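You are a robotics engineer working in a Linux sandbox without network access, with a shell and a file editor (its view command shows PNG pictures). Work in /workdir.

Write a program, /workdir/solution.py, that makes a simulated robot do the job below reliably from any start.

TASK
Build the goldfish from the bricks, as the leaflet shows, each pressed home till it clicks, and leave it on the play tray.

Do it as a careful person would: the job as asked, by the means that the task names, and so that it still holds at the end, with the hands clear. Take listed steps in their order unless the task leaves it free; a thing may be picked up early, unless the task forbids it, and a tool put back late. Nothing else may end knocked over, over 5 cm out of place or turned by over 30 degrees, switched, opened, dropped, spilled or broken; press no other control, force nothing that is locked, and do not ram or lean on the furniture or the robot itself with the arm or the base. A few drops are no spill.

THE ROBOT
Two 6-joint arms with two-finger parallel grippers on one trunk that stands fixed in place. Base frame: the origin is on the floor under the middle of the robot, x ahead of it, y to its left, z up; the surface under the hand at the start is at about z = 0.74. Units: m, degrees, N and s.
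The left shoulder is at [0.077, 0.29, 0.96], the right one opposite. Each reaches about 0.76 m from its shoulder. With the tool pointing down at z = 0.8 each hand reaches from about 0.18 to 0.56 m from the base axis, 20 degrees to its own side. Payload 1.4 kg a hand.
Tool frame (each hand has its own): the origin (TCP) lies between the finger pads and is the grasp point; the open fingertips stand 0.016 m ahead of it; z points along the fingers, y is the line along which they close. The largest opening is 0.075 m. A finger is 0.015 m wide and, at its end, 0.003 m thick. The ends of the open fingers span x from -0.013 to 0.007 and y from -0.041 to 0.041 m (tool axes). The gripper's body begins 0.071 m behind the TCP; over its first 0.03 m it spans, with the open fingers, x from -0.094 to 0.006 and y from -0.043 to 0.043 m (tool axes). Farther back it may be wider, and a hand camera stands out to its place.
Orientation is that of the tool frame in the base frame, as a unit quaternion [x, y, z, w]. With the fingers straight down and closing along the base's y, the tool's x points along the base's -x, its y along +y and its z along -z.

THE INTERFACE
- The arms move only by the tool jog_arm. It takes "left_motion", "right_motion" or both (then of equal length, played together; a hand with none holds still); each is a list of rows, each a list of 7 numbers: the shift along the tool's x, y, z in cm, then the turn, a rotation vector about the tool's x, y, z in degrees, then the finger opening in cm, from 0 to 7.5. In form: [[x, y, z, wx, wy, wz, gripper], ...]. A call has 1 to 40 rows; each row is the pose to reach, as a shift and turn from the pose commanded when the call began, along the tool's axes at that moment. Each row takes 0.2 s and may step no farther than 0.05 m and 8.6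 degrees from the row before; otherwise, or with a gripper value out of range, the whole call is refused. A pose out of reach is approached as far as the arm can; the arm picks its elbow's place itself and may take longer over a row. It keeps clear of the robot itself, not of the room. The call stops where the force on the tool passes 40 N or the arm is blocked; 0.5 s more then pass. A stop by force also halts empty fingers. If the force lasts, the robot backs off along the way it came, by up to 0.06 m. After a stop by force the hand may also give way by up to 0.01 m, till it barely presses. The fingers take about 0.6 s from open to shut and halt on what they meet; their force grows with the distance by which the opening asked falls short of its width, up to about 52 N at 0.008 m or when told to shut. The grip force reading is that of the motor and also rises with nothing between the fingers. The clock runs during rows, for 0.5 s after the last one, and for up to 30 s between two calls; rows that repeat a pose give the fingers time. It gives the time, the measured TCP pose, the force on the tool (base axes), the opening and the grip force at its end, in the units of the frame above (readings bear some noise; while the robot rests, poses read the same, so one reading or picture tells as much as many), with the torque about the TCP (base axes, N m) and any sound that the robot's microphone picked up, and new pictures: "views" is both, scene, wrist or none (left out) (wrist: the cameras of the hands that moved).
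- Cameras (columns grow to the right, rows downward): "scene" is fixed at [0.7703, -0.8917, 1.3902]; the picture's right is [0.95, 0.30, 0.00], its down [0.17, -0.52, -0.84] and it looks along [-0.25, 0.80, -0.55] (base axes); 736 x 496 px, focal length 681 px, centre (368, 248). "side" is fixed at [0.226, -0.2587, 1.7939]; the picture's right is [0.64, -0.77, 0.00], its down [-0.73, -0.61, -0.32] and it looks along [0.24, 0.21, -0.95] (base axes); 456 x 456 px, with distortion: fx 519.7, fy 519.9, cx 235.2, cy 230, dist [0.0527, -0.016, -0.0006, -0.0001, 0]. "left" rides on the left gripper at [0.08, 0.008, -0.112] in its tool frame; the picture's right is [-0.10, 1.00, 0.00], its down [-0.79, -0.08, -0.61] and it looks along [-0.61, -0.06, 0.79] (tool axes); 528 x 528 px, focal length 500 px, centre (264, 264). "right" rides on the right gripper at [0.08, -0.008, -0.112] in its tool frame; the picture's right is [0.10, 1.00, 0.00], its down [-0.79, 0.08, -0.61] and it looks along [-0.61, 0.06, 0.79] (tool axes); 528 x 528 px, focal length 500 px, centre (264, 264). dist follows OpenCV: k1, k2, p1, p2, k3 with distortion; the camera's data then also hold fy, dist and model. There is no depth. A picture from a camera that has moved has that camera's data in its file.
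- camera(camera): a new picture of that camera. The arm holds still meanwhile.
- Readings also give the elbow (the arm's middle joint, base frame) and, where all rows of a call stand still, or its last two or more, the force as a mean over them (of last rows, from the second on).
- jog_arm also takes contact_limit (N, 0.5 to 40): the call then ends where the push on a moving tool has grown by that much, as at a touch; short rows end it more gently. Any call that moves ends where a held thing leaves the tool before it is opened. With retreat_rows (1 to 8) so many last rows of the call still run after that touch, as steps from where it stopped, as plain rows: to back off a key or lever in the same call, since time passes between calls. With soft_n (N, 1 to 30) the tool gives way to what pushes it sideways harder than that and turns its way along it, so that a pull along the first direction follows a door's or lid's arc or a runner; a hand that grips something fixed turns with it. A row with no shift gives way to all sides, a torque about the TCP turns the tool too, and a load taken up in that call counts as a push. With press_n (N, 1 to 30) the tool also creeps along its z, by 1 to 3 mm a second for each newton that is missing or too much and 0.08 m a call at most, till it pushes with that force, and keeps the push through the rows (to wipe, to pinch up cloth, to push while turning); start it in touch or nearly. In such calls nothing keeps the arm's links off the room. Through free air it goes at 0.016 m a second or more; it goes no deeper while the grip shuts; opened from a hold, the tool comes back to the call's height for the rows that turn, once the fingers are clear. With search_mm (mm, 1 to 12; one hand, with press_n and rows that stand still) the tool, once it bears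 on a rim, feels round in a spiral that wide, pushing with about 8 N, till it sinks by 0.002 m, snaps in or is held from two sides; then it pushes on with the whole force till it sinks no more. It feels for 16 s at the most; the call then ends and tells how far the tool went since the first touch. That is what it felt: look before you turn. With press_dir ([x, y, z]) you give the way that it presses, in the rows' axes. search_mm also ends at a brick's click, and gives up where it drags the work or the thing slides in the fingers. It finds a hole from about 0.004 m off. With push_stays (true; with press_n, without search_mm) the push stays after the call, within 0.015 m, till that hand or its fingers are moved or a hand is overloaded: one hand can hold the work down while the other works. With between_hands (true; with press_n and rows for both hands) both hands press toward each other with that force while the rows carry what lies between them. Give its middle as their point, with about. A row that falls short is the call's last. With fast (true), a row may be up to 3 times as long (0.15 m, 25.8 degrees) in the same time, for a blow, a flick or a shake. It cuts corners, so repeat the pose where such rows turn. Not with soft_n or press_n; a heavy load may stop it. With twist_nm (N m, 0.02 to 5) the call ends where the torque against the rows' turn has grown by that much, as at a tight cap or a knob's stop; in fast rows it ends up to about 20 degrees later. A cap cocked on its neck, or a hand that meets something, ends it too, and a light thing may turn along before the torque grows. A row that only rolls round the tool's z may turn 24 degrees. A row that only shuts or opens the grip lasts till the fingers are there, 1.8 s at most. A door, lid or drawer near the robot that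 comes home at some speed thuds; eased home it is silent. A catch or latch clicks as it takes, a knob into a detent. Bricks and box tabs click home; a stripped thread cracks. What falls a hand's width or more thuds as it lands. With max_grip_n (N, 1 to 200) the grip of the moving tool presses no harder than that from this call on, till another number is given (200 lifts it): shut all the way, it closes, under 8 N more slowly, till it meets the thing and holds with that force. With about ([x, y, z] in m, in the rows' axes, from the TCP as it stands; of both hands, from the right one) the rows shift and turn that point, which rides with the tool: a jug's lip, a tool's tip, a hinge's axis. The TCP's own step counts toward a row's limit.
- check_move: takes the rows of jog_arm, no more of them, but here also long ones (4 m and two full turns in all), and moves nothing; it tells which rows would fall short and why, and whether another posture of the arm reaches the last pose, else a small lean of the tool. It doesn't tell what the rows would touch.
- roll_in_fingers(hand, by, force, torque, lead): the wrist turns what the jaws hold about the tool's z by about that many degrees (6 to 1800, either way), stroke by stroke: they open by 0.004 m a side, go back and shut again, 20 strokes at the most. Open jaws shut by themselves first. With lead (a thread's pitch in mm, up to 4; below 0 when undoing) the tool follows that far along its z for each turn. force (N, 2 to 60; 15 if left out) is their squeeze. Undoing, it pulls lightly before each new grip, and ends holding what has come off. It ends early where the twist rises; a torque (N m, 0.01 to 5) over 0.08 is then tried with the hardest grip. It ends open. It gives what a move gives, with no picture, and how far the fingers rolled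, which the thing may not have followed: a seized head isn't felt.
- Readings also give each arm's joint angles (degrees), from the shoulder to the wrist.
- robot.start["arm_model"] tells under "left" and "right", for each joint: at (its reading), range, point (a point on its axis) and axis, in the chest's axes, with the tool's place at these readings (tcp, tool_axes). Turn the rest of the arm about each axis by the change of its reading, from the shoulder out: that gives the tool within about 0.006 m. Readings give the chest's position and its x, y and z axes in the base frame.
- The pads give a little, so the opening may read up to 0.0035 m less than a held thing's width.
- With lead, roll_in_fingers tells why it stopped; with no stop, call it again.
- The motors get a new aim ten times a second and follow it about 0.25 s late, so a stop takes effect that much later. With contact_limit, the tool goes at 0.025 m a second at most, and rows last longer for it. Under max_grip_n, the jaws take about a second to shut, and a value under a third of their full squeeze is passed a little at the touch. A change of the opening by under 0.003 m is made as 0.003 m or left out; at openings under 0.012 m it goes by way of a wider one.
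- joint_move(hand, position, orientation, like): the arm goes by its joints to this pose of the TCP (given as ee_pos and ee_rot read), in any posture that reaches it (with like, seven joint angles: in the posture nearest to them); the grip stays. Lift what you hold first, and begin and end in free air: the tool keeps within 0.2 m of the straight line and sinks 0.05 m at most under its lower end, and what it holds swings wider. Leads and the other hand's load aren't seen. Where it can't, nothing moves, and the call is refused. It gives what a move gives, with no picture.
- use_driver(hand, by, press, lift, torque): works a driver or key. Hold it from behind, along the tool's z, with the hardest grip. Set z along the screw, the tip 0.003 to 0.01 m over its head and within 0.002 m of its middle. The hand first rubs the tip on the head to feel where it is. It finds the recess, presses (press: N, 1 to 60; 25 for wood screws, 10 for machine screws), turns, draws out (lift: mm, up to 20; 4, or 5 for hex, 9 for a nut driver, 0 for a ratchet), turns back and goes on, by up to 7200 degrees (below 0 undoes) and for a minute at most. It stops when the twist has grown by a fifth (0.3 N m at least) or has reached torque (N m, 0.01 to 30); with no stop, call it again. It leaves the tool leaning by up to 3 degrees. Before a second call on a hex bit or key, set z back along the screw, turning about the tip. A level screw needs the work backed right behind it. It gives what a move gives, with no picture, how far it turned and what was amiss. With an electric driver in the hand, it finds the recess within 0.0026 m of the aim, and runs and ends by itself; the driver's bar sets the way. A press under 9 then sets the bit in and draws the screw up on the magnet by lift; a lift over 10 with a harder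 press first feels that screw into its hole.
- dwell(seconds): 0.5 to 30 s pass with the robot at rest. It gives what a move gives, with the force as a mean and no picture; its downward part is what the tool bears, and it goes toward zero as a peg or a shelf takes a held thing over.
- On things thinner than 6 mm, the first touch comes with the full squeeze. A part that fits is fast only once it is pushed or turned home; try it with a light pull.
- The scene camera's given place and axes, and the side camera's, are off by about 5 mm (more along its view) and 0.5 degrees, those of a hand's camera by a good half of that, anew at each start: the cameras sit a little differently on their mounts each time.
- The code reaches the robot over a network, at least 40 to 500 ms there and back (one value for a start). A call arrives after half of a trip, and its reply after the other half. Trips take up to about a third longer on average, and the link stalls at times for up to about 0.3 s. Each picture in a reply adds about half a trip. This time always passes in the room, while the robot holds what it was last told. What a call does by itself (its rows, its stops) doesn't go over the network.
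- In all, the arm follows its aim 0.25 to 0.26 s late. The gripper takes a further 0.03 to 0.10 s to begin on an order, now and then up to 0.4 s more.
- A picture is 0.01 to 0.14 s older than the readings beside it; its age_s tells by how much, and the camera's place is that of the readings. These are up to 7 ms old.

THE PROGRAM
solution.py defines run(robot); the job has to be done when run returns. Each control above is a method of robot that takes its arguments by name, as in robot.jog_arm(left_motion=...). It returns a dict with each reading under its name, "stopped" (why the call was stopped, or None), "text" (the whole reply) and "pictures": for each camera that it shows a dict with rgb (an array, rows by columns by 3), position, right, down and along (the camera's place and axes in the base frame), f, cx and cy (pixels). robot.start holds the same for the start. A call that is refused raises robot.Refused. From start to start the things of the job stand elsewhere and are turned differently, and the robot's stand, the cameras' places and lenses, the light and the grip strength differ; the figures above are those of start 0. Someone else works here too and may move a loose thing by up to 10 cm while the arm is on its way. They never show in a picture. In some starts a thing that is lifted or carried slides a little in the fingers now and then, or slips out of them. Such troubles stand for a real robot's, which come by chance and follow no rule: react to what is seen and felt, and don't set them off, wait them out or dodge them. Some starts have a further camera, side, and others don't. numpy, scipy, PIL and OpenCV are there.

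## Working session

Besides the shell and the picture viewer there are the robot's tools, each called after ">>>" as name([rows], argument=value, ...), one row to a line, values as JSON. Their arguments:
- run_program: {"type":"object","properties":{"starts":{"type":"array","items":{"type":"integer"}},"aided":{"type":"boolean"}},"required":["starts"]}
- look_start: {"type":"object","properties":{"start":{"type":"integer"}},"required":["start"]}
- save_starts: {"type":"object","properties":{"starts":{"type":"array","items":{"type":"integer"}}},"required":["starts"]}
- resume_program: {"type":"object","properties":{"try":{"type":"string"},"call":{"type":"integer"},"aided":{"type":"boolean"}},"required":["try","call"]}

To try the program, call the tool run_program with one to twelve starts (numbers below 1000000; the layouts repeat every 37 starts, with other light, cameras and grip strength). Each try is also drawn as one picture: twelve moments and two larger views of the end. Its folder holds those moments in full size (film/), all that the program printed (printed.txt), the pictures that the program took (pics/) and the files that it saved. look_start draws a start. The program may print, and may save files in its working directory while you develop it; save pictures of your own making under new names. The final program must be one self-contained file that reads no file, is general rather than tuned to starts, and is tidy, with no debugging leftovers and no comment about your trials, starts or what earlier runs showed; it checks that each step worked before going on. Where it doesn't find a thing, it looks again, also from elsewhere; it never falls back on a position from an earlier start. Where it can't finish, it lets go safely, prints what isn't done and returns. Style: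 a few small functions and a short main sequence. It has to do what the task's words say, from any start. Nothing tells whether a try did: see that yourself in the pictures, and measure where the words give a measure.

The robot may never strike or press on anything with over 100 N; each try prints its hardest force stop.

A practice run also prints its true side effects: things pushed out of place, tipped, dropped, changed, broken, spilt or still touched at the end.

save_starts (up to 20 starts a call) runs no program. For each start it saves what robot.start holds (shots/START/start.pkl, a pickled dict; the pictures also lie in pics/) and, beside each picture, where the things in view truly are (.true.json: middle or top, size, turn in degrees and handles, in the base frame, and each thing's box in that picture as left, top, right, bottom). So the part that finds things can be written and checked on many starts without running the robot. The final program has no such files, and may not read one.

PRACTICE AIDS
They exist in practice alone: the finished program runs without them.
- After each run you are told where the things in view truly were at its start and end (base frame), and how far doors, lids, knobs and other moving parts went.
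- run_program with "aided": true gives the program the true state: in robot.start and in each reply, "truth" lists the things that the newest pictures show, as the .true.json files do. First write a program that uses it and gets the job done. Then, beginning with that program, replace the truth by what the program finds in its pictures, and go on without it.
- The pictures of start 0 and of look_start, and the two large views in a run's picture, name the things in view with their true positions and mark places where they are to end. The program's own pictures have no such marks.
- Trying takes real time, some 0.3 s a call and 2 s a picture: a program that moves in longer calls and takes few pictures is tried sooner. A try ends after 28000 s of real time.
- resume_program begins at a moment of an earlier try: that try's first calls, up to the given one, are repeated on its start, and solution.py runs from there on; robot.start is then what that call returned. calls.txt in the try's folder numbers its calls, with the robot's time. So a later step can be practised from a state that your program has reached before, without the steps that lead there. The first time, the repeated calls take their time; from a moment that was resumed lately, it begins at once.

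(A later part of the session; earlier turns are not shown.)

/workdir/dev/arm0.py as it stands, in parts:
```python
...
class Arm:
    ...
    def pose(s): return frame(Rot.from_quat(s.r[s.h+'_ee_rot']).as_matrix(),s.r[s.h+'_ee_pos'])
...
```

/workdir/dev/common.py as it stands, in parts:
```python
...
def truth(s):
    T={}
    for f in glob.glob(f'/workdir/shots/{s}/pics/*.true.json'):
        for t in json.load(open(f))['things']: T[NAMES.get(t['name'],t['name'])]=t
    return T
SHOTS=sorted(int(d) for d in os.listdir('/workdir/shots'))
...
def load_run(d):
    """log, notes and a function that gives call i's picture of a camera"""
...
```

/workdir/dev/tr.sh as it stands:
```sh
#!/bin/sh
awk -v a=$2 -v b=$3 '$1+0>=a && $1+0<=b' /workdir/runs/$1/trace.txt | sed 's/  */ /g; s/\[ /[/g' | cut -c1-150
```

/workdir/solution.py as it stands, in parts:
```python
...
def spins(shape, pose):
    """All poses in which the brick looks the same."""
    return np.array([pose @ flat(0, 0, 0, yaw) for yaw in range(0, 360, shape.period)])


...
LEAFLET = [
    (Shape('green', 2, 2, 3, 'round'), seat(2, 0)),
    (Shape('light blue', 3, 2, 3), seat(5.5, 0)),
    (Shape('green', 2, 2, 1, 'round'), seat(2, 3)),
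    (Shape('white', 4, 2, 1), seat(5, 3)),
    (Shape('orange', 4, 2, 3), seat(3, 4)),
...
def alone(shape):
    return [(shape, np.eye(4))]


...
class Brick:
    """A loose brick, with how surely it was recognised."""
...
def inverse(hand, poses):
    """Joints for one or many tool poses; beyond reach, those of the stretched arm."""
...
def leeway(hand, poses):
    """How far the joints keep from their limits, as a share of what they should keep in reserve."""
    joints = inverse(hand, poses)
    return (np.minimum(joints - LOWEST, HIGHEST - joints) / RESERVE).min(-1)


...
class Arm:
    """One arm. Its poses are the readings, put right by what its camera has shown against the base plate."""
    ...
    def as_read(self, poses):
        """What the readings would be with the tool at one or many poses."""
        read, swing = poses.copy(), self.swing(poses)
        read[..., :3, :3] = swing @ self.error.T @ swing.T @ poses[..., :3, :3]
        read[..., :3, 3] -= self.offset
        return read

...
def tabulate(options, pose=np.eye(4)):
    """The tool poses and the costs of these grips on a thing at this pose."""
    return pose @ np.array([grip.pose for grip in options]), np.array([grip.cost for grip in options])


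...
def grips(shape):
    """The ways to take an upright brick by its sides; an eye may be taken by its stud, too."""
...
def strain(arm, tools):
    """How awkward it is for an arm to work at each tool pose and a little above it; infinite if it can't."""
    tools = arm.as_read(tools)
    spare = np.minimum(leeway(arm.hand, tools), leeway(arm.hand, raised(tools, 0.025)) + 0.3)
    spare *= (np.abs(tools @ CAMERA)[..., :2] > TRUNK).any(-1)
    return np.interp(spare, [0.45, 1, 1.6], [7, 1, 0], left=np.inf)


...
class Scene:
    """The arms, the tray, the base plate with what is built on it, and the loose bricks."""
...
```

>>> run_program(starts=[623,624,625,626,627,628,629,630])

```text
start 623: the program ran to its end; ended at 1795 s after 608 calls; force stops 0; side effects: none; picture: runs/036_start623/film.png
truly, at the start (base frame, m): play tray top [0.519, 0.058, 0.744], turned 73.0 degrees; blue base plate middle [0.584, 0.04, 0.749], turned -106.0 degrees; light blue two-by-three brick middle [0.431, 0.063, 0.756], turned 72.0 degrees; green round brick middle [0.654, 0.162, 0.756], turned 74.0 degrees; white two-by-four building plate middle [0.479, -0.204, 0.749], turned 76.0 degrees; green round plate middle [0.595, 0.184, 0.749], turned -105.0 degrees; orange two-by-four brick middle [0.42, -0.187, 0.756], turned -106.0 degrees; orange two-by-three brick middle [0.557, 0.266, 0.756], turned -104.0 degrees; yellow two-by-four building plate middle [0.62, 0.259, 0.749], turned -107.0 degrees; orange two-by-three building plate middle [0.408, -0.011, 0.749], turned 72.0 degrees; orange two-by-four building plate middle [0.361, -0.166, 0.749], turned 74.0 degrees; orange two-by-two brick middle [0.672, 0.226, 0.756], turned 70.0 degrees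; orange two-by-two sloped brick middle [0.54, 0.202, 0.756], turned 71.0 degrees; red two-by-two sloped brick middle [0.499, -0.129, 0.756], turned -110.0 degrees; white one-by-two brick middle [0.54, -0.243, 0.756], turned 70.0 degrees; black round brick middle [0.557, -0.188, 0.756], turned -105.0 degrees
truly, at the end (base frame, m): play tray top [0.52, 0.058, 0.744], turned 73.0 degrees; blue base plate middle [0.499, 0.008, 0.749], turned -104.0 degrees; light blue two-by-three brick middle [0.497, 0.001, 0.762], turned 76.0 degrees; green round brick middle [0.51, 0.055, 0.762], turned -14.0 degrees; white two-by-four building plate middle [0.499, 0.008, 0.775], turned 76.0 degrees; green round plate middle [0.51, 0.055, 0.775], turned -14.0 degrees; orange two-by-four brick middle [0.506, 0.039, 0.788], turned -104.0 degrees; orange two-by-three brick middle [0.493, -0.015, 0.788], turned 76.0 degrees; yellow two-by-four building plate middle [0.499, 0.008, 0.801], turned 166.0 degrees; orange two-by-three building plate middle [0.49, -0.031, 0.8], turned 77.0 degrees; orange two-by-four building plate middle [0.51, 0.055, 0.801], turned 76.0 degrees; orange two-by-two brick middle [0.499, 0.008, 0.813], turned 77.0 degrees; orange two-by-two sloped brick middle [0.506, 0.039, 0.813], turned 76.0 degrees; red two-by-two sloped brick middle [0.514, 0.07, 0.813], turned -104.0 degrees; white one-by-two brick middle [0.493, -0.015, 0.813], turned 167.0 degrees; black round brick middle [0.482, -0.029, 0.813], turned -76.0 degrees
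Setback: dropped
Setback: the white 1x2 brick isn't where it was
Setback: dropped
Setback: the black 1x1 round brick wasn't gripped squarely
Setback: the black 1x1 round brick wasn't gripped squarely
Setback: the black 1x1 round brick wasn't gripped squarely
Setback: no loose black 1x1 round brick is to be seen
Setback: no loose black 1x1 round brick is to be seen
The goldfish is built.
real time 2677 in calls 2356 calls 609 pictures 456 clock 1795.0
BUILT 17

start 624: the program ran to its end; ended at 1543 s after 532 calls; force stops 0; side effects: none; picture: runs/036_start624/film.png
truly, at the start (base frame, m): play tray top [0.444, 0.02, 0.744], turned 75.0 degrees; blue base plate middle [0.508, 0.004, 0.749], turned -104.0 degrees; light blue two-by-three brick middle [0.355, 0.023, 0.756], turned 74.0 degrees; green round brick middle [0.575, 0.128, 0.756], turned 76.0 degrees; white two-by-four building plate middle [0.41, -0.243, 0.749], turned 78.0 degrees; green round plate middle [0.516, 0.148, 0.749], turned -104.0 degrees; orange two-by-four brick middle [0.352, -0.228, 0.756], turned -104.0 degrees; orange two-by-three brick middle [0.475, 0.229, 0.756], turned -102.0 degrees; yellow two-by-four building plate middle [0.539, 0.224, 0.749], turned -105.0 degrees; orange two-by-three building plate middle [0.335, -0.052, 0.749], turned 74.0 degrees; orange two-by-four building plate middle [0.292, -0.209, 0.749], turned 75.0 degrees; orange two-by-two brick middle [0.592, 0.192, 0.756], turned 72.0 degrees; orange two-by-two sloped brick middle [0.46, 0.164, 0.756], turned 73.0 degrees; red two-by-two sloped brick middle [0.428, -0.168, 0.756], turned -108.0 degrees; white one-by-two brick middle [0.473, -0.28, 0.756], turned 72.0 degrees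; black round brick middle [0.488, -0.225, 0.756], turned -103.0 degrees
truly, at the end (base frame, m): play tray top [0.444, 0.02, 0.744], turned 75.0 degrees; blue base plate middle [0.462, -0.018, 0.749], turned -74.0 degrees; light blue two-by-three brick middle [0.464, -0.026, 0.762], turned 106.0 degrees; green round brick middle [0.449, 0.028, 0.762], turned 16.0 degrees; white two-by-four building plate middle [0.462, -0.018, 0.775], turned 106.0 degrees; green round plate middle [0.449, 0.028, 0.775], turned 106.0 degrees; orange two-by-four brick middle [0.453, 0.013, 0.788], turned -74.0 degrees; orange two-by-three brick middle [0.469, -0.041, 0.788], turned -74.0 degrees; yellow two-by-four building plate middle [0.462, -0.018, 0.801], turned -164.0 degrees; orange two-by-three building plate middle [0.473, -0.057, 0.8], turned 106.0 degrees; orange two-by-four building plate middle [0.449, 0.028, 0.801], turned 106.0 degrees; orange two-by-two brick middle [0.462, -0.018, 0.813], turned -164.0 degrees; orange two-by-two sloped brick middle [0.453, 0.013, 0.813], turned 106.0 degrees; red two-by-two sloped brick middle [0.445, 0.044, 0.813], turned -74.0 degrees; white one-by-two brick middle [0.469, -0.041, 0.813], turned 16.0 degrees; black round brick middle [0.466, -0.059, 0.813], turned -92.0 degrees
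Setback: dropped
Setback: dropped
Setback: the orange 2x2 brick isn't where it was
Setback: the orange 2x2 brick isn't where it was
Setback: dropped
The goldfish is built.
real time 2446 in calls 2171 calls 533 pictures 394 clock 1543.2
BUILT 17

start 625: the program ran to its end; ended at 1399 s after 518 calls; force stops 0; side effects: none; picture: runs/036_start625/film.png
truly, at the start (base frame, m): play tray top [0.496, 0.143, 0.744], turned 81.0 degrees; blue base plate middle [0.562, 0.134, 0.749], turned -98.0 degrees; light blue two-by-three brick middle [0.408, 0.135, 0.756], turned 81.0 degrees; green round brick middle [0.614, 0.265, 0.756], turned 83.0 degrees; white two-by-four building plate middle [0.493, -0.122, 0.749], turned 84.0 degrees; green round plate middle [0.553, 0.278, 0.749], turned -97.0 degrees; orange two-by-four brick middle [0.433, -0.115, 0.756], turned -97.0 degrees; orange two-by-three brick middle [0.503, 0.354, 0.756], turned -96.0 degrees; yellow two-by-four building plate middle [0.567, 0.356, 0.749], turned -98.0 degrees; orange two-by-three building plate middle [0.396, 0.058, 0.749], turned 80.0 degrees; orange two-by-four building plate middle [0.372, -0.102, 0.749], turned 82.0 degrees; orange two-by-two brick middle [0.623, 0.33, 0.756], turned 79.0 degrees; orange two-by-two sloped brick middle [0.495, 0.288, 0.756], turned 80.0 degrees; red two-by-two sloped brick middle [0.502, -0.046, 0.756], turned -101.0 degrees; white one-by-two brick middle [0.559, -0.152, 0.756], turned 78.0 degrees; black round brick middle [0.569, -0.096, 0.756], turned -96.0 degrees
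truly, at the end (base frame, m): play tray top [0.496, 0.143, 0.744], turned 81.0 degrees; blue base plate middle [0.497, 0.091, 0.749], turned -117.0 degrees; light blue two-by-three brick middle [0.494, 0.084, 0.762], turned 63.0 degrees; green round brick middle [0.519, 0.134, 0.762], turned 63.0 degrees; white two-by-four building plate middle [0.497, 0.091, 0.775], turned 63.0 degrees; green round plate middle [0.519, 0.134, 0.775], turned -117.0 degrees; orange two-by-four brick middle [0.512, 0.12, 0.788], turned -117.0 degrees; orange two-by-three brick middle [0.486, 0.07, 0.788], turned 63.0 degrees; yellow two-by-four building plate middle [0.497, 0.091, 0.801], turned -27.0 degrees; orange two-by-three building plate middle [0.479, 0.056, 0.8], turned -117.0 degrees; orange two-by-four building plate middle [0.519, 0.134, 0.801], turned -117.0 degrees; orange two-by-two brick middle [0.497, 0.091, 0.813], turned 153.0 degrees; orange two-by-two sloped brick middle [0.512, 0.12, 0.813], turned 63.0 degrees; red two-by-two sloped brick middle [0.526, 0.148, 0.813], turned -117.0 degrees; white one-by-two brick middle [0.487, 0.07, 0.813], turned 153.0 degrees; black round brick middle [0.472, 0.059, 0.813], turned 119.0 degrees
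Setback: the green 2x2 round brick isn't where it was
Setback: dropped
Setback: the orange 2x3 brick isn't where it was
Setback: the orange 2x3 brick isn't where it was
Setback: dropped
The goldfish is built.
real time 2296 in calls 2026 calls 519 pictures 388 clock 1398.5
BUILT 17

start 626: the program ran to its end; ended at 2697 s after 758 calls; force stops 1, the hardest at 40 N; side effects: none; picture: runs/036_start626/film.png
truly, at the start (base frame, m): play tray top [0.502, 0.103, 0.744], turned -88.0 degrees; blue base plate middle [0.435, 0.099, 0.749], turned 93.0 degrees; light blue two-by-three brick middle [0.587, 0.126, 0.756], turned -89.0 degrees; green round brick middle [0.409, -0.039, 0.756], turned -87.0 degrees; white two-by-four building plate middle [0.457, 0.364, 0.749], turned -85.0 degrees; green round plate middle [0.471, -0.04, 0.749], turned 94.0 degrees; orange two-by-four brick middle [0.517, 0.367, 0.756], turned 93.0 degrees; orange two-by-three brick middle [0.534, -0.106, 0.756], turned 95.0 degrees; yellow two-by-four building plate middle [0.471, -0.12, 0.749], turned 92.0 degrees; orange two-by-three building plate middle [0.585, 0.204, 0.749], turned -89.0 degrees; orange two-by-four building plate middle [0.58, 0.366, 0.749], turned -87.0 degrees; orange two-by-two brick middle [0.411, -0.105, 0.756], turned -91.0 degrees; orange two-by-two sloped brick middle [0.529, -0.04, 0.756], turned -90.0 degrees; red two-by-two sloped brick middle [0.461, 0.287, 0.756], turned 89.0 degrees; white one-by-two brick middle [0.386, 0.381, 0.756], turned -91.0 degrees; black round brick middle [0.387, 0.324, 0.756], turned 94.0 degrees
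truly, at the end (base frame, m): play tray top [0.502, 0.103, 0.744], turned -88.0 degrees; blue base plate middle [0.433, 0.1, 0.749], turned 91.0 degrees; light blue two-by-three brick middle [0.433, 0.092, 0.762], turned -89.0 degrees; green round brick middle [0.432, 0.148, 0.762], turned 1.0 degrees; white two-by-four building plate middle [0.432, 0.1, 0.775], turned 91.0 degrees; green round plate middle [0.432, 0.148, 0.775], turned -179.0 degrees; orange two-by-four brick middle [0.432, 0.132, 0.788], turned 91.0 degrees; orange two-by-three brick middle [0.433, 0.076, 0.788], turned 91.0 degrees; yellow two-by-four building plate middle [0.432, 0.1, 0.8], turned -179.0 degrees; orange two-by-three building plate middle [0.433, 0.06, 0.801], turned 91.0 degrees; orange two-by-four building plate middle [0.432, 0.148, 0.8], turned -89.0 degrees; orange two-by-two brick middle [0.432, 0.1, 0.813], turned -89.0 degrees; orange two-by-two sloped brick middle [0.529, -0.04, 0.756], turned -90.0 degrees; red two-by-two sloped brick middle [0.411, 0.232, 0.75], turned -149.0 degrees; white one-by-two brick middle [0.386, 0.381, 0.756], turned -91.0 degrees; black round brick middle [0.387, 0.324, 0.756], turned 94.0 degrees
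Setback: dropped
Setback: the red 2x2 sloped brick isn't where it was
Setback: the red 2x2 sloped brick isn't where it was
Setback: the red 2x2 sloped brick isn't where it was
Setback: the red 2x2 sloped brick isn't where it was
Setback: the red 2x2 sloped brick isn't where it was
Setback: the red 2x2 sloped brick isn't where it was
Setback: the red 2x2 sloped brick isn't where it was
Setback: the red 2x2 sloped brick isn't where it was
Setback: the red 2x2 sloped brick isn't where it was
Setback: the red 2x2 sloped brick isn't where it was
Setback: the red 2x2 sloped brick isn't where it was
Setback: the red 2x2 sloped brick isn't where it was
Setback: the red 2x2 sloped brick isn't where it was
Setback: the red 2x2 sloped brick isn't where it was
Setback: the red 2x2 sloped brick isn't where it was
Setback: the red 2x2 sloped brick isn't where it was
Setback: the red 2x2 sloped brick isn't where it was
Setback: the left arm was stopped: stopped in row 9 (left hand): the force on the tool passed its limit at 40 N (the readings are from after the stop); the commanded pose is now the measured one
Setback: the red 2x2 sloped brick isn't where it was
Not done; still to be fitted: red 2x2 sloped brick, white 1x2 brick, black 1x1 round brick, black 1x1 round brick, red 2x3 sloped brick, orange 2x2 sloped brick
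real time 3479 in calls 2766 calls 759 pictures 616 clock 2697.2
BUILT 11

start 627: the program ran to its end; ended at 2703 s after 925 calls; force stops 0; side effects: none; picture: runs/036_start627/film.png
truly, at the start (base frame, m): play tray top [0.545, 0.001, 0.744], turned -92.0 degrees; blue base plate middle [0.478, 0.001, 0.749], turned 90.0 degrees; light blue two-by-three brick middle [0.631, 0.019, 0.756], turned -92.0 degrees; green round brick middle [0.443, -0.136, 0.756], turned -90.0 degrees; white two-by-four building plate middle [0.514, 0.264, 0.749], turned -88.0 degrees; green round plate middle [0.505, -0.141, 0.749], turned 90.0 degrees; orange two-by-four brick middle [0.575, 0.264, 0.756], turned 90.0 degrees; orange two-by-three brick middle [0.564, -0.21, 0.756], turned 91.0 degrees; yellow two-by-four building plate middle [0.501, -0.22, 0.749], turned 89.0 degrees; orange two-by-three building plate middle [0.634, 0.097, 0.749], turned -92.0 degrees; orange two-by-four building plate middle [0.637, 0.259, 0.749], turned -91.0 degrees; orange two-by-two brick middle [0.442, -0.202, 0.756], turned -94.0 degrees; orange two-by-two sloped brick middle [0.564, -0.143, 0.756], turned -93.0 degrees; red two-by-two sloped brick middle [0.515, 0.187, 0.756], turned 86.0 degrees; white one-by-two brick middle [0.445, 0.285, 0.756], turned -94.0 degrees; black round brick middle [0.443, 0.228, 0.756], turned 91.0 degrees
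truly, at the end (base frame, m): play tray top [0.545, 0.001, 0.744], turned -92.0 degrees; blue base plate middle [0.473, 0.001, 0.749], turned 88.0 degrees; light blue two-by-three brick middle [0.473, 0.009, 0.762], turned 88.0 degrees; green round brick middle [0.471, -0.047, 0.762], turned 178.0 degrees; white two-by-four building plate middle [0.473, 0.001, 0.775], turned -92.0 degrees; green round plate middle [0.471, -0.047, 0.775], turned 88.0 degrees; orange two-by-four brick middle [0.471, -0.031, 0.788], turned 88.0 degrees; orange two-by-three brick middle [0.473, 0.025, 0.788], turned 88.0 degrees; yellow two-by-four building plate middle [0.472, 0.001, 0.801], turned 178.0 degrees; orange two-by-three building plate middle [0.474, 0.041, 0.801], turned -92.0 degrees; orange two-by-four building plate middle [0.471, -0.047, 0.801], turned -92.0 degrees; orange two-by-two brick middle [0.472, 0.001, 0.814], turned -92.0 degrees; orange two-by-two sloped brick middle [0.471, -0.031, 0.813], turned -92.0 degrees; red two-by-two sloped brick middle [0.47, -0.063, 0.814], turned 88.0 degrees; white one-by-two brick middle [0.473, 0.025, 0.813], turned 178.0 degrees; black round brick middle [0.482, 0.041, 0.813], turned -149.0 degrees
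Setback: the green 2x2 round plate isn't where it was
Setback: dropped
Setback: the fingers didn't get round the brick
Setback: the fingers didn't get round the brick
Setback: the fingers didn't get round the brick
Setback: the fingers didn't get round the brick
Setback: the fingers didn't get round the brick
Setback: the green 2x2 round plate isn't where it was
Setback: the fingers didn't get round the brick
Setback: the fingers didn't get round the brick
Setback: the green 2x2 round plate isn't where it was
Setback: the green 2x2 round plate isn't where it was
Setback: dropped
Setback: dropped
Setback: dropped
Setback: the black 1x1 round brick didn't go onto its studs
Setback: dropped
The goldfish is built.
real time 4221 in calls 3687 calls 926 pictures 733 clock 2702.9
BUILT 17

start 628: the program ran to its end; ended at 474 s after 148 calls; force stops 0; side effects: none; picture: runs/036_start628/film.png
truly, at the start (base frame, m): play tray top [0.555, -0.005, 0.744], turned -89.0 degrees; blue base plate middle [0.489, -0.008, 0.749], turned 92.0 degrees; light blue two-by-three brick middle [0.641, 0.018, 0.756], turned -89.0 degrees; green round brick middle [0.461, -0.146, 0.756], turned -87.0 degrees; white two-by-four building plate middle [0.512, 0.256, 0.749], turned -86.0 degrees; green round plate middle [0.523, -0.148, 0.749], turned 93.0 degrees; orange two-by-four brick middle [0.572, 0.259, 0.756], turned 93.0 degrees; orange two-by-three brick middle [0.585, -0.214, 0.756], turned 94.0 degrees; yellow two-by-four building plate middle [0.523, -0.227, 0.749], turned 92.0 degrees; orange two-by-three building plate middle [0.639, 0.095, 0.749], turned -90.0 degrees; orange two-by-four building plate middle [0.635, 0.258, 0.749],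 turned -88.0 degrees; orange two-by-two brick middle [0.463, -0.212, 0.756], turned -91.0 degrees; orange two-by-two sloped brick middle [0.581, -0.148, 0.756], turned -90.0 degrees; red two-by-two sloped brick middle [0.516, 0.179, 0.756], turned 89.0 degrees; white one-by-two brick middle [0.442, 0.274, 0.756], turned -92.0 degrees; black round brick middle [0.442, 0.217, 0.756], turned 94.0 degrees
truly, at the end (base frame, m): play tray top [0.555, -0.005, 0.744], turned -89.0 degrees; blue base plate middle [0.489, -0.007, 0.749], turned 93.0 degrees; light blue two-by-three brick middle [0.641, 0.018, 0.756], turned -89.0 degrees; green round brick middle [0.491, -0.055, 0.762], turned 93.0 degrees; white two-by-four building plate middle [0.512, 0.256, 0.749], turned -86.0 degrees; green round plate middle [0.523, -0.148, 0.749], turned 93.0 degrees; orange two-by-four brick middle [0.572, 0.259, 0.756], turned 93.0 degrees; orange two-by-three brick middle [0.585, -0.214, 0.756], turned 94.0 degrees; yellow two-by-four building plate middle [0.523, -0.227, 0.749], turned 92.0 degrees; orange two-by-three building plate middle [0.639, 0.095, 0.749], turned -90.0 degrees; orange two-by-four building plate middle [0.635, 0.258, 0.749], turned -88.0 degrees; orange two-by-two brick middle [0.463, -0.212, 0.756], turned -91.0 degrees; orange two-by-two sloped brick middle [0.581, -0.148, 0.756], turned -90.0 degrees; red two-by-two sloped brick middle [0.516, 0.179, 0.756], turned 89.0 degrees; white one-by-two brick middle [0.442, 0.274, 0.756], turned -92.0 degrees; black round brick middle [0.442, 0.217, 0.756], turned 94.0 degrees
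Setback: the light blue 2x3 brick can't be fetched from where it seems to lie
Setback: the light blue 2x3 brick can't be fetched from where it seems to lie
Setback: the light blue 2x3 brick can't be fetched from where it seems to lie
Setback: the light blue 2x3 brick can't be fetched from where it seems to lie
Setback: the light blue 2x3 brick can't be fetched from where it seems to lie
Setback: the light blue 2x3 brick can't be fetched from where it seems to lie
Setback: the light blue 2x3 brick can't be fetched from where it seems to lie
Setback: the light blue 2x3 brick can't be fetched from where it seems to lie
Setback: the light blue 2x3 brick can't be fetched from where it seems to lie
Setback: the light blue 2x3 brick can't be fetched from where it seems to lie
Setback: the light blue 2x3 brick can't be fetched from where it seems to lie
Setback: the light blue 2x3 brick can't be fetched from where it seems to lie
Setback: the light blue 2x3 brick can't be fetched from where it seems to lie
Setback: the light blue 2x3 brick can't be fetched from where it seems to lie
Setback: the light blue 2x3 brick can't be fetched from where it seems to lie
Setback: the light blue 2x3 brick can't be fetched from where it seems to lie
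Setback: the light blue 2x3 brick can't be fetched from where it seems to lie
Setback: the light blue 2x3 brick can't be fetched from where it seems to lie
Setback: the light blue 2x3 brick can't be fetched from where it seems to lie
Setback: the light blue 2x3 brick can't be fetched from where it seems to lie
Not done; still to be fitted: light blue 2x3 brick, green 2x2 round plate, white 2x4 plate, orange 2x4 brick, orange 2x3 brick, yellow 2x4 plate, orange 2x4 plate, orange 2x3 plate, orange 2x2 sloped brick, orange 2x2 brick, red 2x2 sloped brick, white 1x2 brick, black 1x1 round brick, black 1x1 round brick, red 2x3 sloped brick, orange 2x2 sloped brick
real time 580 in calls 431 calls 149 pictures 102 clock 474.3
BUILT 1

start 629: the program ran to its end; ended at 2638 s after 830 calls; force stops 0; side effects: none; picture: runs/036_start629/film.png
truly, at the start (base frame, m): play tray top [0.532, -0.088, 0.744], turned -89.0 degrees; blue base plate middle [0.465, -0.091, 0.749], turned 92.0 degrees; light blue two-by-three brick middle [0.617, -0.066, 0.756], turned -89.0 degrees; green round brick middle [0.437, -0.229, 0.756], turned -87.0 degrees; white two-by-four building plate middle [0.489, 0.173, 0.749], turned -86.0 degrees; green round plate middle [0.499, -0.231, 0.749], turned 93.0 degrees; orange two-by-four brick middle [0.549, 0.176, 0.756], turned 93.0 degrees; orange two-by-three brick middle [0.561, -0.297, 0.756], turned 94.0 degrees; yellow two-by-four building plate middle [0.499, -0.31, 0.749], turned 92.0 degrees; orange two-by-three building plate middle [0.616, 0.012, 0.749], turned -90.0 degrees; orange two-by-four building plate middle [0.612, 0.174, 0.749], turned -88.0 degrees; orange two-by-two brick middle [0.439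, -0.295, 0.756], turned -91.0 degrees; orange two-by-two sloped brick middle [0.557, -0.231, 0.756], turned -90.0 degrees; red two-by-two sloped brick middle [0.493, 0.096, 0.756], turned 89.0 degrees; white one-by-two brick middle [0.418, 0.191, 0.756], turned -92.0 degrees; black round brick middle [0.419, 0.134, 0.756], turned 93.0 degrees
truly, at the end (base frame, m): play tray top [0.532, -0.088, 0.744], turned -89.0 degrees; blue base plate middle [0.461, -0.084, 0.749], turned 94.0 degrees; light blue two-by-three brick middle [0.46, -0.076, 0.762], turned -86.0 degrees; green round brick middle [0.464, -0.132, 0.762], turned -86.0 degrees; white two-by-four building plate middle [0.461, -0.084, 0.775], turned -86.0 degrees; green round plate middle [0.464, -0.132, 0.775], turned -176.0 degrees; orange two-by-four brick middle [0.463, -0.116, 0.788], turned -86.0 degrees; orange two-by-three brick middle [0.459, -0.06, 0.788], turned 94.0 degrees; yellow two-by-four building plate middle [0.461, -0.084, 0.801], turned -176.0 degrees; orange two-by-three building plate middle [0.458, -0.044, 0.8], turned -86.0 degrees; orange two-by-four building plate middle [0.464, -0.132, 0.801], turned 94.0 degrees; orange two-by-two brick middle [0.461, -0.084, 0.813], turned -176.0 degrees; orange two-by-two sloped brick middle [0.463, -0.116, 0.813], turned -86.0 degrees; red two-by-two sloped brick middle [0.466, -0.148, 0.814], turned 94.0 degrees; white one-by-two brick middle [0.459, -0.06, 0.814], turned -176.0 degrees; black round brick middle [0.466, -0.043, 0.813], turned -12.0 degrees
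Setback: the orange 2x2 brick isn't where it was
Setback: dropped
Setback: the orange 2x2 brick isn't where it was
Setback: dropped
Setback: the black 1x1 round brick isn't where it was
Setback: the black 1x1 round brick isn't where it was
Setback: dropped
Setback: dropped
Setback: the orange 2x2 sloped brick isn't where it was
Setback: the orange 2x2 sloped brick isn't where it was
Setback: the orange 2x2 sloped brick isn't where it was
Setback: the fingers didn't get round the brick
Setback: the orange 2x2 sloped brick isn't where it was
Not done; still to be fitted: orange 2x2 sloped brick
real time 3743 in calls 3252 calls 831 pictures 633 clock 2638.3
BUILT 16

start 630: the program ran to its end; ended at 1455 s after 488 calls; force stops 1, the hardest at 40 N; side effects: none; picture: runs/036_start630/film.png
truly, at the start (base frame, m): play tray top [0.518, 0.089, 0.744], turned 88.0 degrees; blue base plate middle [0.585, 0.088, 0.749], turned -91.0 degrees; light blue two-by-three brick middle [0.431, 0.071, 0.756], turned 87.0 degrees; green round brick middle [0.621, 0.224, 0.756], turned 89.0 degrees; white two-by-four building plate middle [0.546, -0.174, 0.749], turned 91.0 degrees; green round plate middle [0.559, 0.23, 0.749], turned -90.0 degrees; orange two-by-four brick middle [0.486, -0.174, 0.756], turned -91.0 degrees; orange two-by-three brick middle [0.5, 0.3, 0.756], turned -89.0 degrees; yellow two-by-four building plate middle [0.563, 0.309, 0.749], turned -92.0 degrees; orange two-by-three building plate middle [0.428, -0.006, 0.749], turned 87.0 degrees; orange two-by-four building plate middle [0.423, -0.168, 0.749], turned 89.0 degrees; orange two-by-two brick middle [0.622, 0.291, 0.756], turned 85.0 degrees; orange two-by-two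 sloped brick middle [0.5, 0.233, 0.756], turned 86.0 degrees; red two-by-two sloped brick middle [0.547, -0.097, 0.756], turned -95.0 degrees; white one-by-two brick middle [0.616, -0.196, 0.756], turned 85.0 degrees; black round brick middle [0.618, -0.139, 0.756], turned -90.0 degrees
truly, at the end (base frame, m): play tray top [0.518, 0.089, 0.744], turned 88.0 degrees; blue base plate middle [0.474, 0.132, 0.749], turned -112.0 degrees; light blue two-by-three brick middle [0.477, 0.139, 0.762], turned 68.0 degrees; green round brick middle [0.456, 0.087, 0.762], turned 68.0 degrees; white two-by-four building plate middle [0.474, 0.132, 0.775], turned -112.0 degrees; green round plate middle [0.456, 0.087, 0.775], turned -111.0 degrees; orange two-by-four brick middle [0.462, 0.102, 0.788], turned -112.0 degrees; orange two-by-three brick middle [0.483, 0.154, 0.788], turned -112.0 degrees; yellow two-by-four building plate middle [0.474, 0.132, 0.801], turned 158.0 degrees; orange two-by-three building plate middle [0.488, 0.169, 0.8], turned 69.0 degrees; orange two-by-four building plate middle [0.456, 0.087, 0.801], turned -111.0 degrees; orange two-by-two brick middle [0.474, 0.132, 0.813], turned -22.0 degrees; orange two-by-two sloped brick middle [0.462, 0.102, 0.813], turned -111.0 degrees; red two-by-two sloped brick middle [0.45, 0.073, 0.813], turned 69.0 degrees; white one-by-two brick middle [0.483, 0.155, 0.813], turned -22.0 degrees; black round brick middle [0.496, 0.166, 0.813], turned -45.0 degrees
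Setback: dropped
The goldfish is built.
real time 2374 in calls 2174 calls 489 pictures 342 clock 1454.8
BUILT 17
```

```bash
cd /workdir && dev/tr.sh 036_start628 0 60 | grep -v 'line_up\|draw_in\|stops so' | head -70; cat dev/common.py | head -80
```

```text
0 mount [81.12 7.87 -109.54 -28.8 -31.55 91.87] 0.86
2 mount [81.04 7.81 -109.57 -28.76 -31.5 91.85] 0.87
2 mount [77.89 -8.26 -104.82 -30.67 -27.77 81.18] 0.87
4 mount [78.01 -8.07 -104.83 -30.65 -27.88 81.19] 0.85
4 tray [560. 8. 744. -90. 0.] 0.72
4 find_model [492.4 4.9 743.5 -88.3 0.8] 0.44
5 find_model [472.4 4.7 732.9 -88.6 5.4] 0.65
5 level left [-1.49 -5.22 0.25] [0. 0. 4.57] [484.6 -5.2 744. -88.3 0. ]
8 find_model [473.5 -12.9 741.9 -83.6 3.8] 0.62
8 level right [-0.36 -3.74 -4.63] [0. 0. -0.24] [491.2 -10. 744. -88.3 0. ]
9 noted right 4 of 17 [('light blue 2x3 brick', 0.67)]
10 noted right 9 of 17 [('light blue 2x3 brick', 0.67)]
11 noted right 14 of 17 [('light blue 2x3 brick', 0.67)]
14 noted left 16 of 17 []
15 noted left 16 of 17 []
16 noted left 17 of 17 []
16 plate [487.9 -7.6 744. 91.7 0. ]
16 STEP 1 green 2x2 round brick
16 take green 2x2 round brick right yaw 30 tilt 2 tip [0. 0. 11.21] at [467.6 -145. 744. -88.8 0. ]
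19 see green 2x2 round brick [-0.71 -12.59 -0.78 -1.03 0.31 0.31] 0.19
20 see green 2x2 round brick [0.71 -0.37 -0.9 0.49 0.5 0.32] 0.61
20 straddled [1.79 0.38 -0.97 -0.11 -1. 0.38]
22 load [0.72 0.46 0.29 -0.34 -0.41 -0.38] 0.6
22 held [1.33 0.52 -0.27 -0.89 0.49 0.16] 0.6 0.0306
23 level right [-0.92 -3.47 -4.61] [-3.26 2.42 -0.1 ] [485. -5. 744. 91.8 0. ]
23 finish [1.26 -4.22 18.44 18.37 0.23 0.4 ] d -0.49 m 0.59 0.67 F 0.8
24 come_ne [-3.74 2.32 7.89 7.82 0.29 0.35] d -0.49 m 0.59 0.68 F 0.8
24 attempt aim 0.0 0.0 away [0. 0. 0.] side -1 q [33. 65. 49. 71. 4. -93.]
29 heard: click
29 press_h [0.14 -0.27 0.25 0.15 0.04 0.54] d -0.05 m 0.58 0.68 F 18.7
32 checked 0.61 0.1 0
32 DONE 1 unclicked 0 merit 0.67 clock 115.8 real 174
32 STEP 2 light blue 2x3 brick
32 TROUBLE in fetch the light blue 2x3 brick can't be fetched from where it seems to lie
32 RECOVER
36 find_model [484.9 -8.1 745. 91.7 0.8] 0.6
36 level right [-0.18 -3.27 -4.64] [-3.26 2.42 -2.24] [483.7 -6.5 744. 91.7 0. ]
37 noted right 15 of 16 []
38 noted right 16 of 16 []
38 plate [483.7 -6.5 744. 91.7 0. ]
38 STEP 2 light blue 2x3 brick
38 rescue
38 MAKE ROOM
38 rescue
38 TROUBLE in fetch the light blue 2x3 brick can't be fetched from where it seems to lie
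38 RECOVER
42 find_model [490.8 -3.9 740.9 91.6 0.7] 0.61
42 level right [-0.72 -2.83 -4.62] [-3.26 2.42 2.19] [490.2 -5.7 744. 91.6 0. ]
43 noted right 15 of 16 []
44 noted right 15 of 16 []
45 noted right 15 of 16 []
46 noted right 16 of 16 []
46 plate [490.2 -5.7 744. 91.6 0. ]
46 STEP 2 light blue 2x3 brick
46 rescue
46 MAKE ROOM
46 rescue
46 TROUBLE in fetch the light blue 2x3 brick can't be fetched from where it seems to lie
46 RECOVER
50 find_model [492.3 -8.3 743.4 91.2 0.2] 0.62
50 level right [-0.82 -2.96 -4.62] [-3.26 2.42 2.78] [492.7 -8.4 744. 91.2 0. ]
51 noted right 15 of 16 []
52 noted right 16 of 16 []
52 plate [492.7 -8.4 744. 91.2 0. ]
52 STEP 2 light blue 2x3 brick
52 rescue
52 MAKE ROOM
52 rescue
52 TROUBLE in fetch the light blue 2x3 brick can't be fetched from where it seems to lie
52 RECOVER
import sys; sys.path.insert(0,'/workdir/dev')
import pickle, json, glob, os, time, cv2, numpy as np
np.set_printoptions(precision=2, suppress=True, linewidth=190)
NAMES={'blue base plate':'blue 6x10 plate','light blue two-by-three brick':'light blue 2x3 brick','green round brick':'green 2x2 round brick','white two-by-four building plate':'white 2x4 plate','green round plate':'green 2x2 round plate','orange two-by-four brick':'orange 2x4 brick','orange two-by-three brick':'orange 2x3 brick','yellow two-by-four building plate':'yellow 2x4 plate','orange two-by-three building plate':'orange 2x3 plate','orange two-by-four building plate':'orange 2x4 plate','orange two-by-two brick':'orange 2x2 brick','orange two-by-two sloped brick':'orange 2x2 sloped brick','red two-by-two sloped brick':'red 2x2 sloped brick','white one-by-two brick':'white 1x2 brick','black round brick':'black 1x1 round brick'}
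def start(s): return pickle.load(open(f'/workdir/shots/{s}/start.pkl','rb'))
def truth(s):
    T={}
    for f in glob.glob(f'/workdir/shots/{s}/pics/*.true.json'):
        for t in json.load(open(f))['things']: T[NAMES.get(t['name'],t['name'])]=t
    return T
SHOTS=sorted(int(d) for d in os.listdir('/workdir/shots'))
def sheet(tiles,n,path='/workdir/dev/v.png'):
    tiles=list(tiles); tiles+=[tiles[0]*0]*(-len(tiles)%n)
    cv2.imwrite(path,np.vstack([np.hstack(tiles[i:i+n]) for i in range(0,len(tiles),n)])[...,::-1])
def load_run(d):
    """log, notes and a function that gives call i's picture of a camera"""
    d=glob.glob(f'/workdir/runs/{d}')[0]
    log,notes=pickle.load(open(d+'/log.pkl','rb')); index={}
    for f in sorted(glob.glob(d+'/pics/*.json')):
        j=json.load(open(f))
        if 'position' in j: index[(f.split('_')[-1][:-5],tuple(j['position']),j.get('age_s'))]=f[:-5]+'.png'
    def pic(i,c):
        p=dict(log[i][2]['pictures'][c]); p['rgb']=cv2.imread(index[(c,tuple(p['position']),p.get('age_s'))])[...,::-1]; return p
    return log,notes,pic
def replay(d,i):
    """view, scene and load (shape, world pose) as they were when call i's picture was first looked at"""
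    import solution as S
    log,notes,pic=load_run(d) if isinstance(d,str) else d
    st=[n for n in notes if n[0]==i and n[1]=='view'][0][2]; h=st['hand']; A=st['arms'][h]
    class R: start=log[i][2]
    arms=[S.Arm(R,x) for x in S.HANDS]
    for a in arms: B=st['arms'][a.hand]; a.error,a.mount,a.offset=B['error'],B['mount'],B.get('offset',a.offset)
    a=arms[S.HANDS.index(h)]; a.reply={**log[i][2],'pictures':{h:pic(i,h)}}
    sc=S.Scene(arms,st['tray'],st['base']); sc.loose=[S.Brick(S.LEAFLET[k][0],p,s) for k,p,s in st['loose']]; sc.merit=st.get('merit',.6)
    sc.built=S.alone(S.BASE)+(S.LEAFLET[:st['built']-1] if isinstance(st['built'],int) else [(S.LEAFLET[k][0],p) for k,p in st['built']])
    a.load=A['load'] and S.Brick(S.LEAFLET[A['load'][0]][0],*A['load'][1:])
    return a.view(),sc,a
def draw(v,items,box=None,k=2,gain=1):
    """items: (parts, pose, colour[, others])"""
    import solution as S
    x0,y0,x1,y1=box or (0,0,528,400)
    im=cv2.resize(np.uint8(255*(v.rgb[y0:y1,x0:x1]/255)**(1/gain)),None,fx=k,fy=k,interpolation=cv2.INTER_CUBIC)
    for parts,pose,col,*o in items:
        e=S.visible_edges(v,parts,pose,*o)
        for p in ((v.show(S.apply(pose,e[:,:3]))-(x0,y0)+.5)*k-.5).round().astype(int):
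            if 0<=p[0]<im.shape[1] and 0<=p[1]<im.shape[0]: im[p[1],p[0]]=col
    return im
```

```bash
cd /workdir/dev && cat e53.py && cat > e85.py <<'E'
from common import *
import solution as S
from solution import *
log,notes,pic=load_run('036_start628')
def scene_at(i,tag='step'):
    st=[n for n in notes if n[0]==i and n[1]==tag][0][2]
    class R: start=log[0][2]
    arms=[S.Arm(R,x) for x in S.HANDS]
    for a in arms: B=st['arms'][a.hand]; a.error,a.mount,a.offset=B['error'],B['mount'],B['offset']
    sc=S.Scene(arms,st['tray'],st['base']); sc.loose=[S.Brick(S.LEAFLET[k][0],p,s) for k,p,s in st['loose']]
    sc.built=S.alone(S.BASE)+[(S.LEAFLET[k][0],p) for k,p in st['built']]
    return sc
if __name__=='__main__':
  for i in (32,38,46):
    sc=scene_at(i)
    for b in sc.loose:
        if b.pose[0,3]<0.6: continue
        opts=grips(b.shape); tools,costs=tabulate(opts)
        src=spins(b.shape,b.pose)[:,None]@tools
        print(i,b.shape.name,b.pose[:3,3]*1000)
        for a in sc.arms:
            lw=leeway(a.hand,a.as_read(src)); k=np.unravel_index(lw.argmax(),lw.shape)
            print('   ',a.hand,lw.max().round(2),opts[k[1]].tilt,opts[k[1]].tip,inverse(a.hand,a.as_read(src))[k].round(1),strain(a,src).min())
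E
timeout 200 python e85.py
```

```text
"""planner-only run of the real main loop"""
from common import *
import solution as S, e13
from solution import *
out=[]; G={}
def take(job,b,route,good=None):
    a,g,src=route; g.wear(grips(b.shape)); job.scene.loose.remove(b); G['true'].remove(b); job.arm=a
    a.load=Brick(b.shape,inv(g.pose)); a.reply={**a.reply,a.hand+'_ee_pos':(src@g.pose)[:3,3]}; G['g']=g
    bl=blindness(job.scene,b,src,(src@g.pose)[None])[0]
    out.append(('R' if g not in grips(b.shape) else '')+f'{a.hand[0]}{g.tilt}'+'s'*g.by_stud+f'b{bl:.0f}'*int(bl>2)); return a
def put_down(sc,a,pose):
    b=Brick(a.load.shape,on_table(pose)); a.load=None; sc.loose.append(b); G['true'].append(b); out.append('>'); return b
class Seating:
    def __init__(s,sc,a,st): c=seat_costs(a,st,sc.base)[st.grips.index(G['g'])]-.7; out.append(f'({c:.0f})'*int(c>3.5)+' '); a.load=None
    def finish(s): pass
class Done(Exception): pass
pr=S.plate_route
def plate_route(sc,t):
    r=pr(sc,t)
    if r: G['t']=t
    return r
def reach_model(job,a,g): raise Done
sp=S.shift_plate
def shift_plate(job,*a):
    try: sp(job,*a)
    except Done:
        sc=job.scene; sc.base=min(spins(BASE,G['t'])[:2 if len(sc.built)==1 else 1],key=workload(sc,job.left_to_do())); out.append('SHIFT ')
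import copy
def recover(job, doubtful=0): job.scene.loose=list(G['true']); G['snap']=copy.copy(job.scene); G['snap'].loose=list(G['true']); G['snap'].built=list(job.scene.built); out.append(f'!{len(job.done())+1} '); shift_plate(job)
for k in 'take put_down Seating plate_route reach_model shift_plate recover'.split(): setattr(S,k,globals()[k])
S.let_go=S.make_fast=lambda *a:None; S.print=lambda *a:None
stir=float(sys.argv[1]); rng=e13.rng=np.random.default_rng(int(stir*100))
for s in map(int,sys.argv[2:]):
    grips.cache_clear(); odd_grips.cache_clear(); plate_grips.cache_clear()
    job=e13.job_of(s); sc=job.scene; job.ready=True; G['true']=list(sc.loose); out.clear(); t=time.time(); shift_plate(job); ok=True
    while ok and job.left_to_do():
        st=job.next_step()
        if rng.random()<stir:
            b=[b for b in sc.loose if b.shape is st.shape][0]
            for _ in range(50):
                p=frame(pos=turn('z',rng.uniform(0,360))@(rng.uniform(.04,.1),0,0))@b.pose@flat(0,0,0,rng.uniform(-30,30)); pts=apply(p,b.shape.edges[:,:3])
                if sc.on_tray(pts,.012) and clear_of(sc.things(b),pts,.006): b.pose=p; out.append('~'); break
        ok=persist(job,S.add_brick,st)
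    print(s,'OK' if ok else 'FAILED',''.join(out),round(time.time()-t),flush=True)
    if not ok or out.count('>')>22 or ''.join(out).count('!')>2:
        sc=job.scene if not ok else G['snap']; im=np.full((400,700,3),200,np.uint8)
        def px(p): return np.int32(np.c_[350-p[:,1]*1000,720-p[:,0]*1000])
        cv2.polylines(im,[px(apply(sc.tray,TRAY_CORNERS))],True,0)
        if not ok: sc.loose=G['true']
        for sh,p in sc.things(): cv2.fillConvexPoly(im,cv2.convexHull(px(apply(p,sh.corners))),{'red':(200,0,0),'orange':(255,140,0),'yellow':(255,230,0),'green':(0,150,0),'light blue':(100,180,255),'blue':(0,0,200),'white':(255,255,255),'black':(0,0,0)}[sh.colour])
        sheet([im],1,f'/tmp/f_{s}.png')
    if not ok:
        sc.loose=list(G['true']); b=[b for b in sc.loose if b.shape is st.shape][0]; r=rescue_route(Scene(job.arms,sc.tray,np.eye(4)),b); print('  bare',r and (r[0].hand,r[1].yaw,r[1].tilt),b.pose[:2,3],yaw_of(b.pose),[np.degrees(untwist(frame(a.error))[3:]) for a in job.arms])
        if r:
            need=apply(b.pose@r[1].pose,hand_points(r[1].width,r[1].wide,.002)); P=list(sc.plate_places(need)); print('  model in way',not clear_of(sc.built,apply(inv(sc.base),need)),len(P),sum(bool(pr(sc,p)) for p in P[::10]))
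32 orange 2x4 plate [631.89 246.83 744.  ]
    left 3.53 42 [0.   0.   0.01] [-6.6 55.8 79.9  7.7  5.9 -4.5] 0.0
    right 0.09 -12 [0. 0. 0.] [ 47.6  84.4  21.6  85.5  -7.9 -47.5] inf
32 orange 2x3 plate [636.14  78.   744.  ]
    left 2.06 42 [0.   0.   0.01] [-24.6  68.   55.   22.5  16.4 -17.1] 0.0
    right 0.09 -12 [0. 0. 0.] [ 38.2  84.1  21.6  84.6  -8.8 -55. ] inf
32 red 2x3 sloped brick [643.22 158.43 744.  ]
    left 2.75 42 [0.   0.   0.01] [-16.4  62.2  66.8  15.4  12.4 -12.1] 0.0
    right 0.09 -5 [0. 0. 0.] [35.4 83.8 21.6 82.5  3.1 29.6] inf
32 light blue 2x3 brick [650.26  24.46 744.  ]
    left 0.09 -12 [0.   0.   0.01] [ -18.7   82.9   21.6   76.5   -9.3 -109.6] inf
    right 0.09 -12 [0.   0.   0.01] [ 34.2  83.5  21.6  84.2  -9.4 -60.8] inf
38 orange 2x4 plate [631.89 246.83 744.  ]
    left 3.53 42 [0.   0.   0.01] [-6.6 55.8 79.9  7.7  5.9 -4.5] 0.0
    right 0.09 -12 [0. 0. 0.] [ 47.7  84.3  21.6  85.5  -8.6 -47.3] inf
38 orange 2x3 plate [647.95  92.22 744.  ]
    left 1.87 42 [0.   0.   0.01] [-22.7  69.5  51.9  23.7  15.1 -15.5] 0.0
    right 0.09 -12 [0. 0. 0.] [ 38.7  84.   21.6  84.6  -9.5 -54.5] inf
38 red 2x3 sloped brick [643.22 158.43 744.  ]
    left 2.75 42 [0.   0.   0.01] [-16.4  62.2  66.8  15.4  12.4 -12.1] 0.0
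    right 0.09 -5 [0. 0. 0.] [35.6 83.6 21.6 82.5  2.4 29.8] inf
38 light blue 2x3 brick [645.25  10.68 744.  ]
    left 0.09 -12 [0.   0.   0.01] [ -20.    82.9   21.6   76.7   -9.3 -108.9] inf
    right 0.09 -12 [0.   0.   0.01] [ 33.6  83.4  21.6  84.4 -10.  -59.4] inf
46 orange 2x4 plate [631.89 246.83 744.  ]
    left 3.53 42 [0.   0.   0.01] [-6.6 55.8 79.9  7.7  5.9 -4.5] 0.0
    right 0.09 -12 [0. 0. 0.] [ 47.6  84.5  21.6  84.8  -8.1 -47.4] inf
46 red 2x3 sloped brick [643.22 158.43 744.  ]
    left 2.75 42 [0.   0.   0.01] [-16.4  62.2  66.8  15.4  12.4 -12.1] 0.0
    right 0.09 -5 [0. 0. 0.] [35.5 83.9 21.6 81.8  3.  29.7] inf
46 orange 2x3 plate [647.21  84.46 744.  ]
    left 1.76 42 [0.   0.   0.01] [-23.5  70.5  49.8  25.   16.  -16.6] 0.0
    right 0.09 -12 [0. 0. 0.] [ 38.2  84.3  21.6  83.7  -9.1 -55.5] inf
46 light blue 2x3 brick [645.14   5.3  744.  ]
    left 0.09 -12 [0.   0.   0.01] [ -20.5   82.9   21.6   76.4   -9.2 -110.1] inf
    right 0.09 -12 [0.   0.   0.01] [ 33.2  83.6  21.6  83.5  -9.6 -60.6] inf
```

```bash
cd /workdir/dev && sed -n 1,40p e13.py | cut -c1-220; python - <<'E'
from common import *
print(SHOTS)
for s in SHOTS:
    if s%37 in (36,13,20,35,3): T=truth(s); print(s,s%37,T['light blue 2x3 brick'].get('middle'),T['light blue 2x3 brick'].get('turn'))
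E
cd ..; grep -h "level left" runs/03[16]*/trace.txt | awk '{print $4,$5,$6,$7}' | tr -d '[]' | awk '{print int($2-0.5)}' | sort -n | uniq -c; ls -d runs/*start{406,443,480,517,554,591} 2>/dev/null
```

```text
from common import *
from solution import *
SH={s.name:s for s,_ in LEAFLET}
class Rob: start=start(0); Refused=KeyError
rng=np.random.default_rng(0)
def job_of(s):
    job=Job(Rob); T=truth(s); t=T['play tray']; tray=flat(*t['top'],t['yaw']); b=T[BASE.name]
    for a in job.arms: a.error=Rotation.from_rotvec(rng.normal(0,2,3),degrees=True).as_matrix(); a.offset=rng.normal(0,.004,3)
    sc=job.scene=Scene(job.arms,flat(*t['top'],wrap(t['yaw']+90,180)-90),flat(*b['centre'][:2],TRAY_TOP,b['yaw']))
    true=[(SH[n],flat(*t['centre'][:2],TRAY_TOP,t['yaw'])) for n,t in T.items() if n in SH]+[(SH['red 2x3 sloped brick'],tray@flat(-.177,.086,0)),(EYE,tray@flat(-.18,-.108,0)),(ORANGE_SLOPE,tray@flat(-.185,.023,0))]
    sc.loose=[Brick(a,p@flat(0,0,0,180*rng.integers(2))) for a,p in true]
    return job
if __name__=='__main__':
  if len(sys.argv)<2:
    t0=time.time(); steps=Job(Rob).steps; print(time.time()-t0)
    for st in steps: print(st.shape.name,len(st.studs),st.centre*1000,st.ways.tolist(),len(st.grips),sorted({(round(yaw_of(g.pose@flat(0,0,0,90))-90)%360) for g in st.grips}),'tight',sum(not st.suits(g.pose,g.width,.002)
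  for s in map(int,sys.argv[1:]):
    job=job_of(s); sc=job.scene; t0=time.time(); w=workload(sc,job.steps); b0=sc.base
    stay=min((b0@flat(0,0,0,y) for y in (0,180)),key=w)
    best=min((p@flat(0,0,0,y) for p in sc.plate_places(np.empty((0,3))) for y in (0,180)),key=lambda p:w(p)+60*norm((p-b0)[:2,3])); t1=time.time()
    sc.base=stay if w(stay)<w(best)+60*norm((best-b0)[:2,3])+4 else best
    out=''
    while job.left_to_do():
        st=job.next_step()
        b=min((b for b in sc.loose if b.shape is st.shape),key=lambda b:direct_costs(sc,st,b.pose).min()); r=direct_route(sc,st,b,b.pose)
        if r: a,g,_=r; out+=f' {a.hand[0]}{g.tilt}'
        else:
            r,stop=detour(sc,st,b)
            if r: a0,g0,_=r; a,g,_=direct_route(sc,st,b,stop); out+=f' [{a0.hand[0]}{g0.tilt}>{a.hand[0]}{g.tilt}]'
            else: out+=' FAIL'
        if r:
            c=seat_costs(a,st,sc.base)[st.grips.index(g)]
            out+=f'({c:.0f})'*int(c>3.5)+'s'*g.by_stud
        sc.loose.remove(b); sc.built=sc.built+[(st.shape,st.place)]
    print(s,'w',round(w(stay)),round(w(sc.base)),sc.base[:2,3],out,round(t1-t0),round(time.time()-t1),flush=True)
[0, 1, 2, 3, 4, 5, 6, 7, 8, 9, 10, 11, 12, 13, 14, 15, 16, 17, 18, 19, 20, 21, 22, 23, 24, 25, 26, 27, 28, 29, 30, 31, 32, 33, 34, 35, 36, 37, 38, 39, 40, 41, 42, 43, 44, 45, 46, 47, 48, 49, 50, 51, 52, 53, 54, 55, 56]
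3 3 None None
13 13 None None
20 20 None None
35 35 None None
36 36 None None
40 3 None None
50 13 None None
      2 -5
      5 -4
     21 -3
     16 -2
     26 -1
     99 0
     19 1
     23 2
     18 3
     25 4
runs/017_start443
runs/018_start480
runs/019_start517
```

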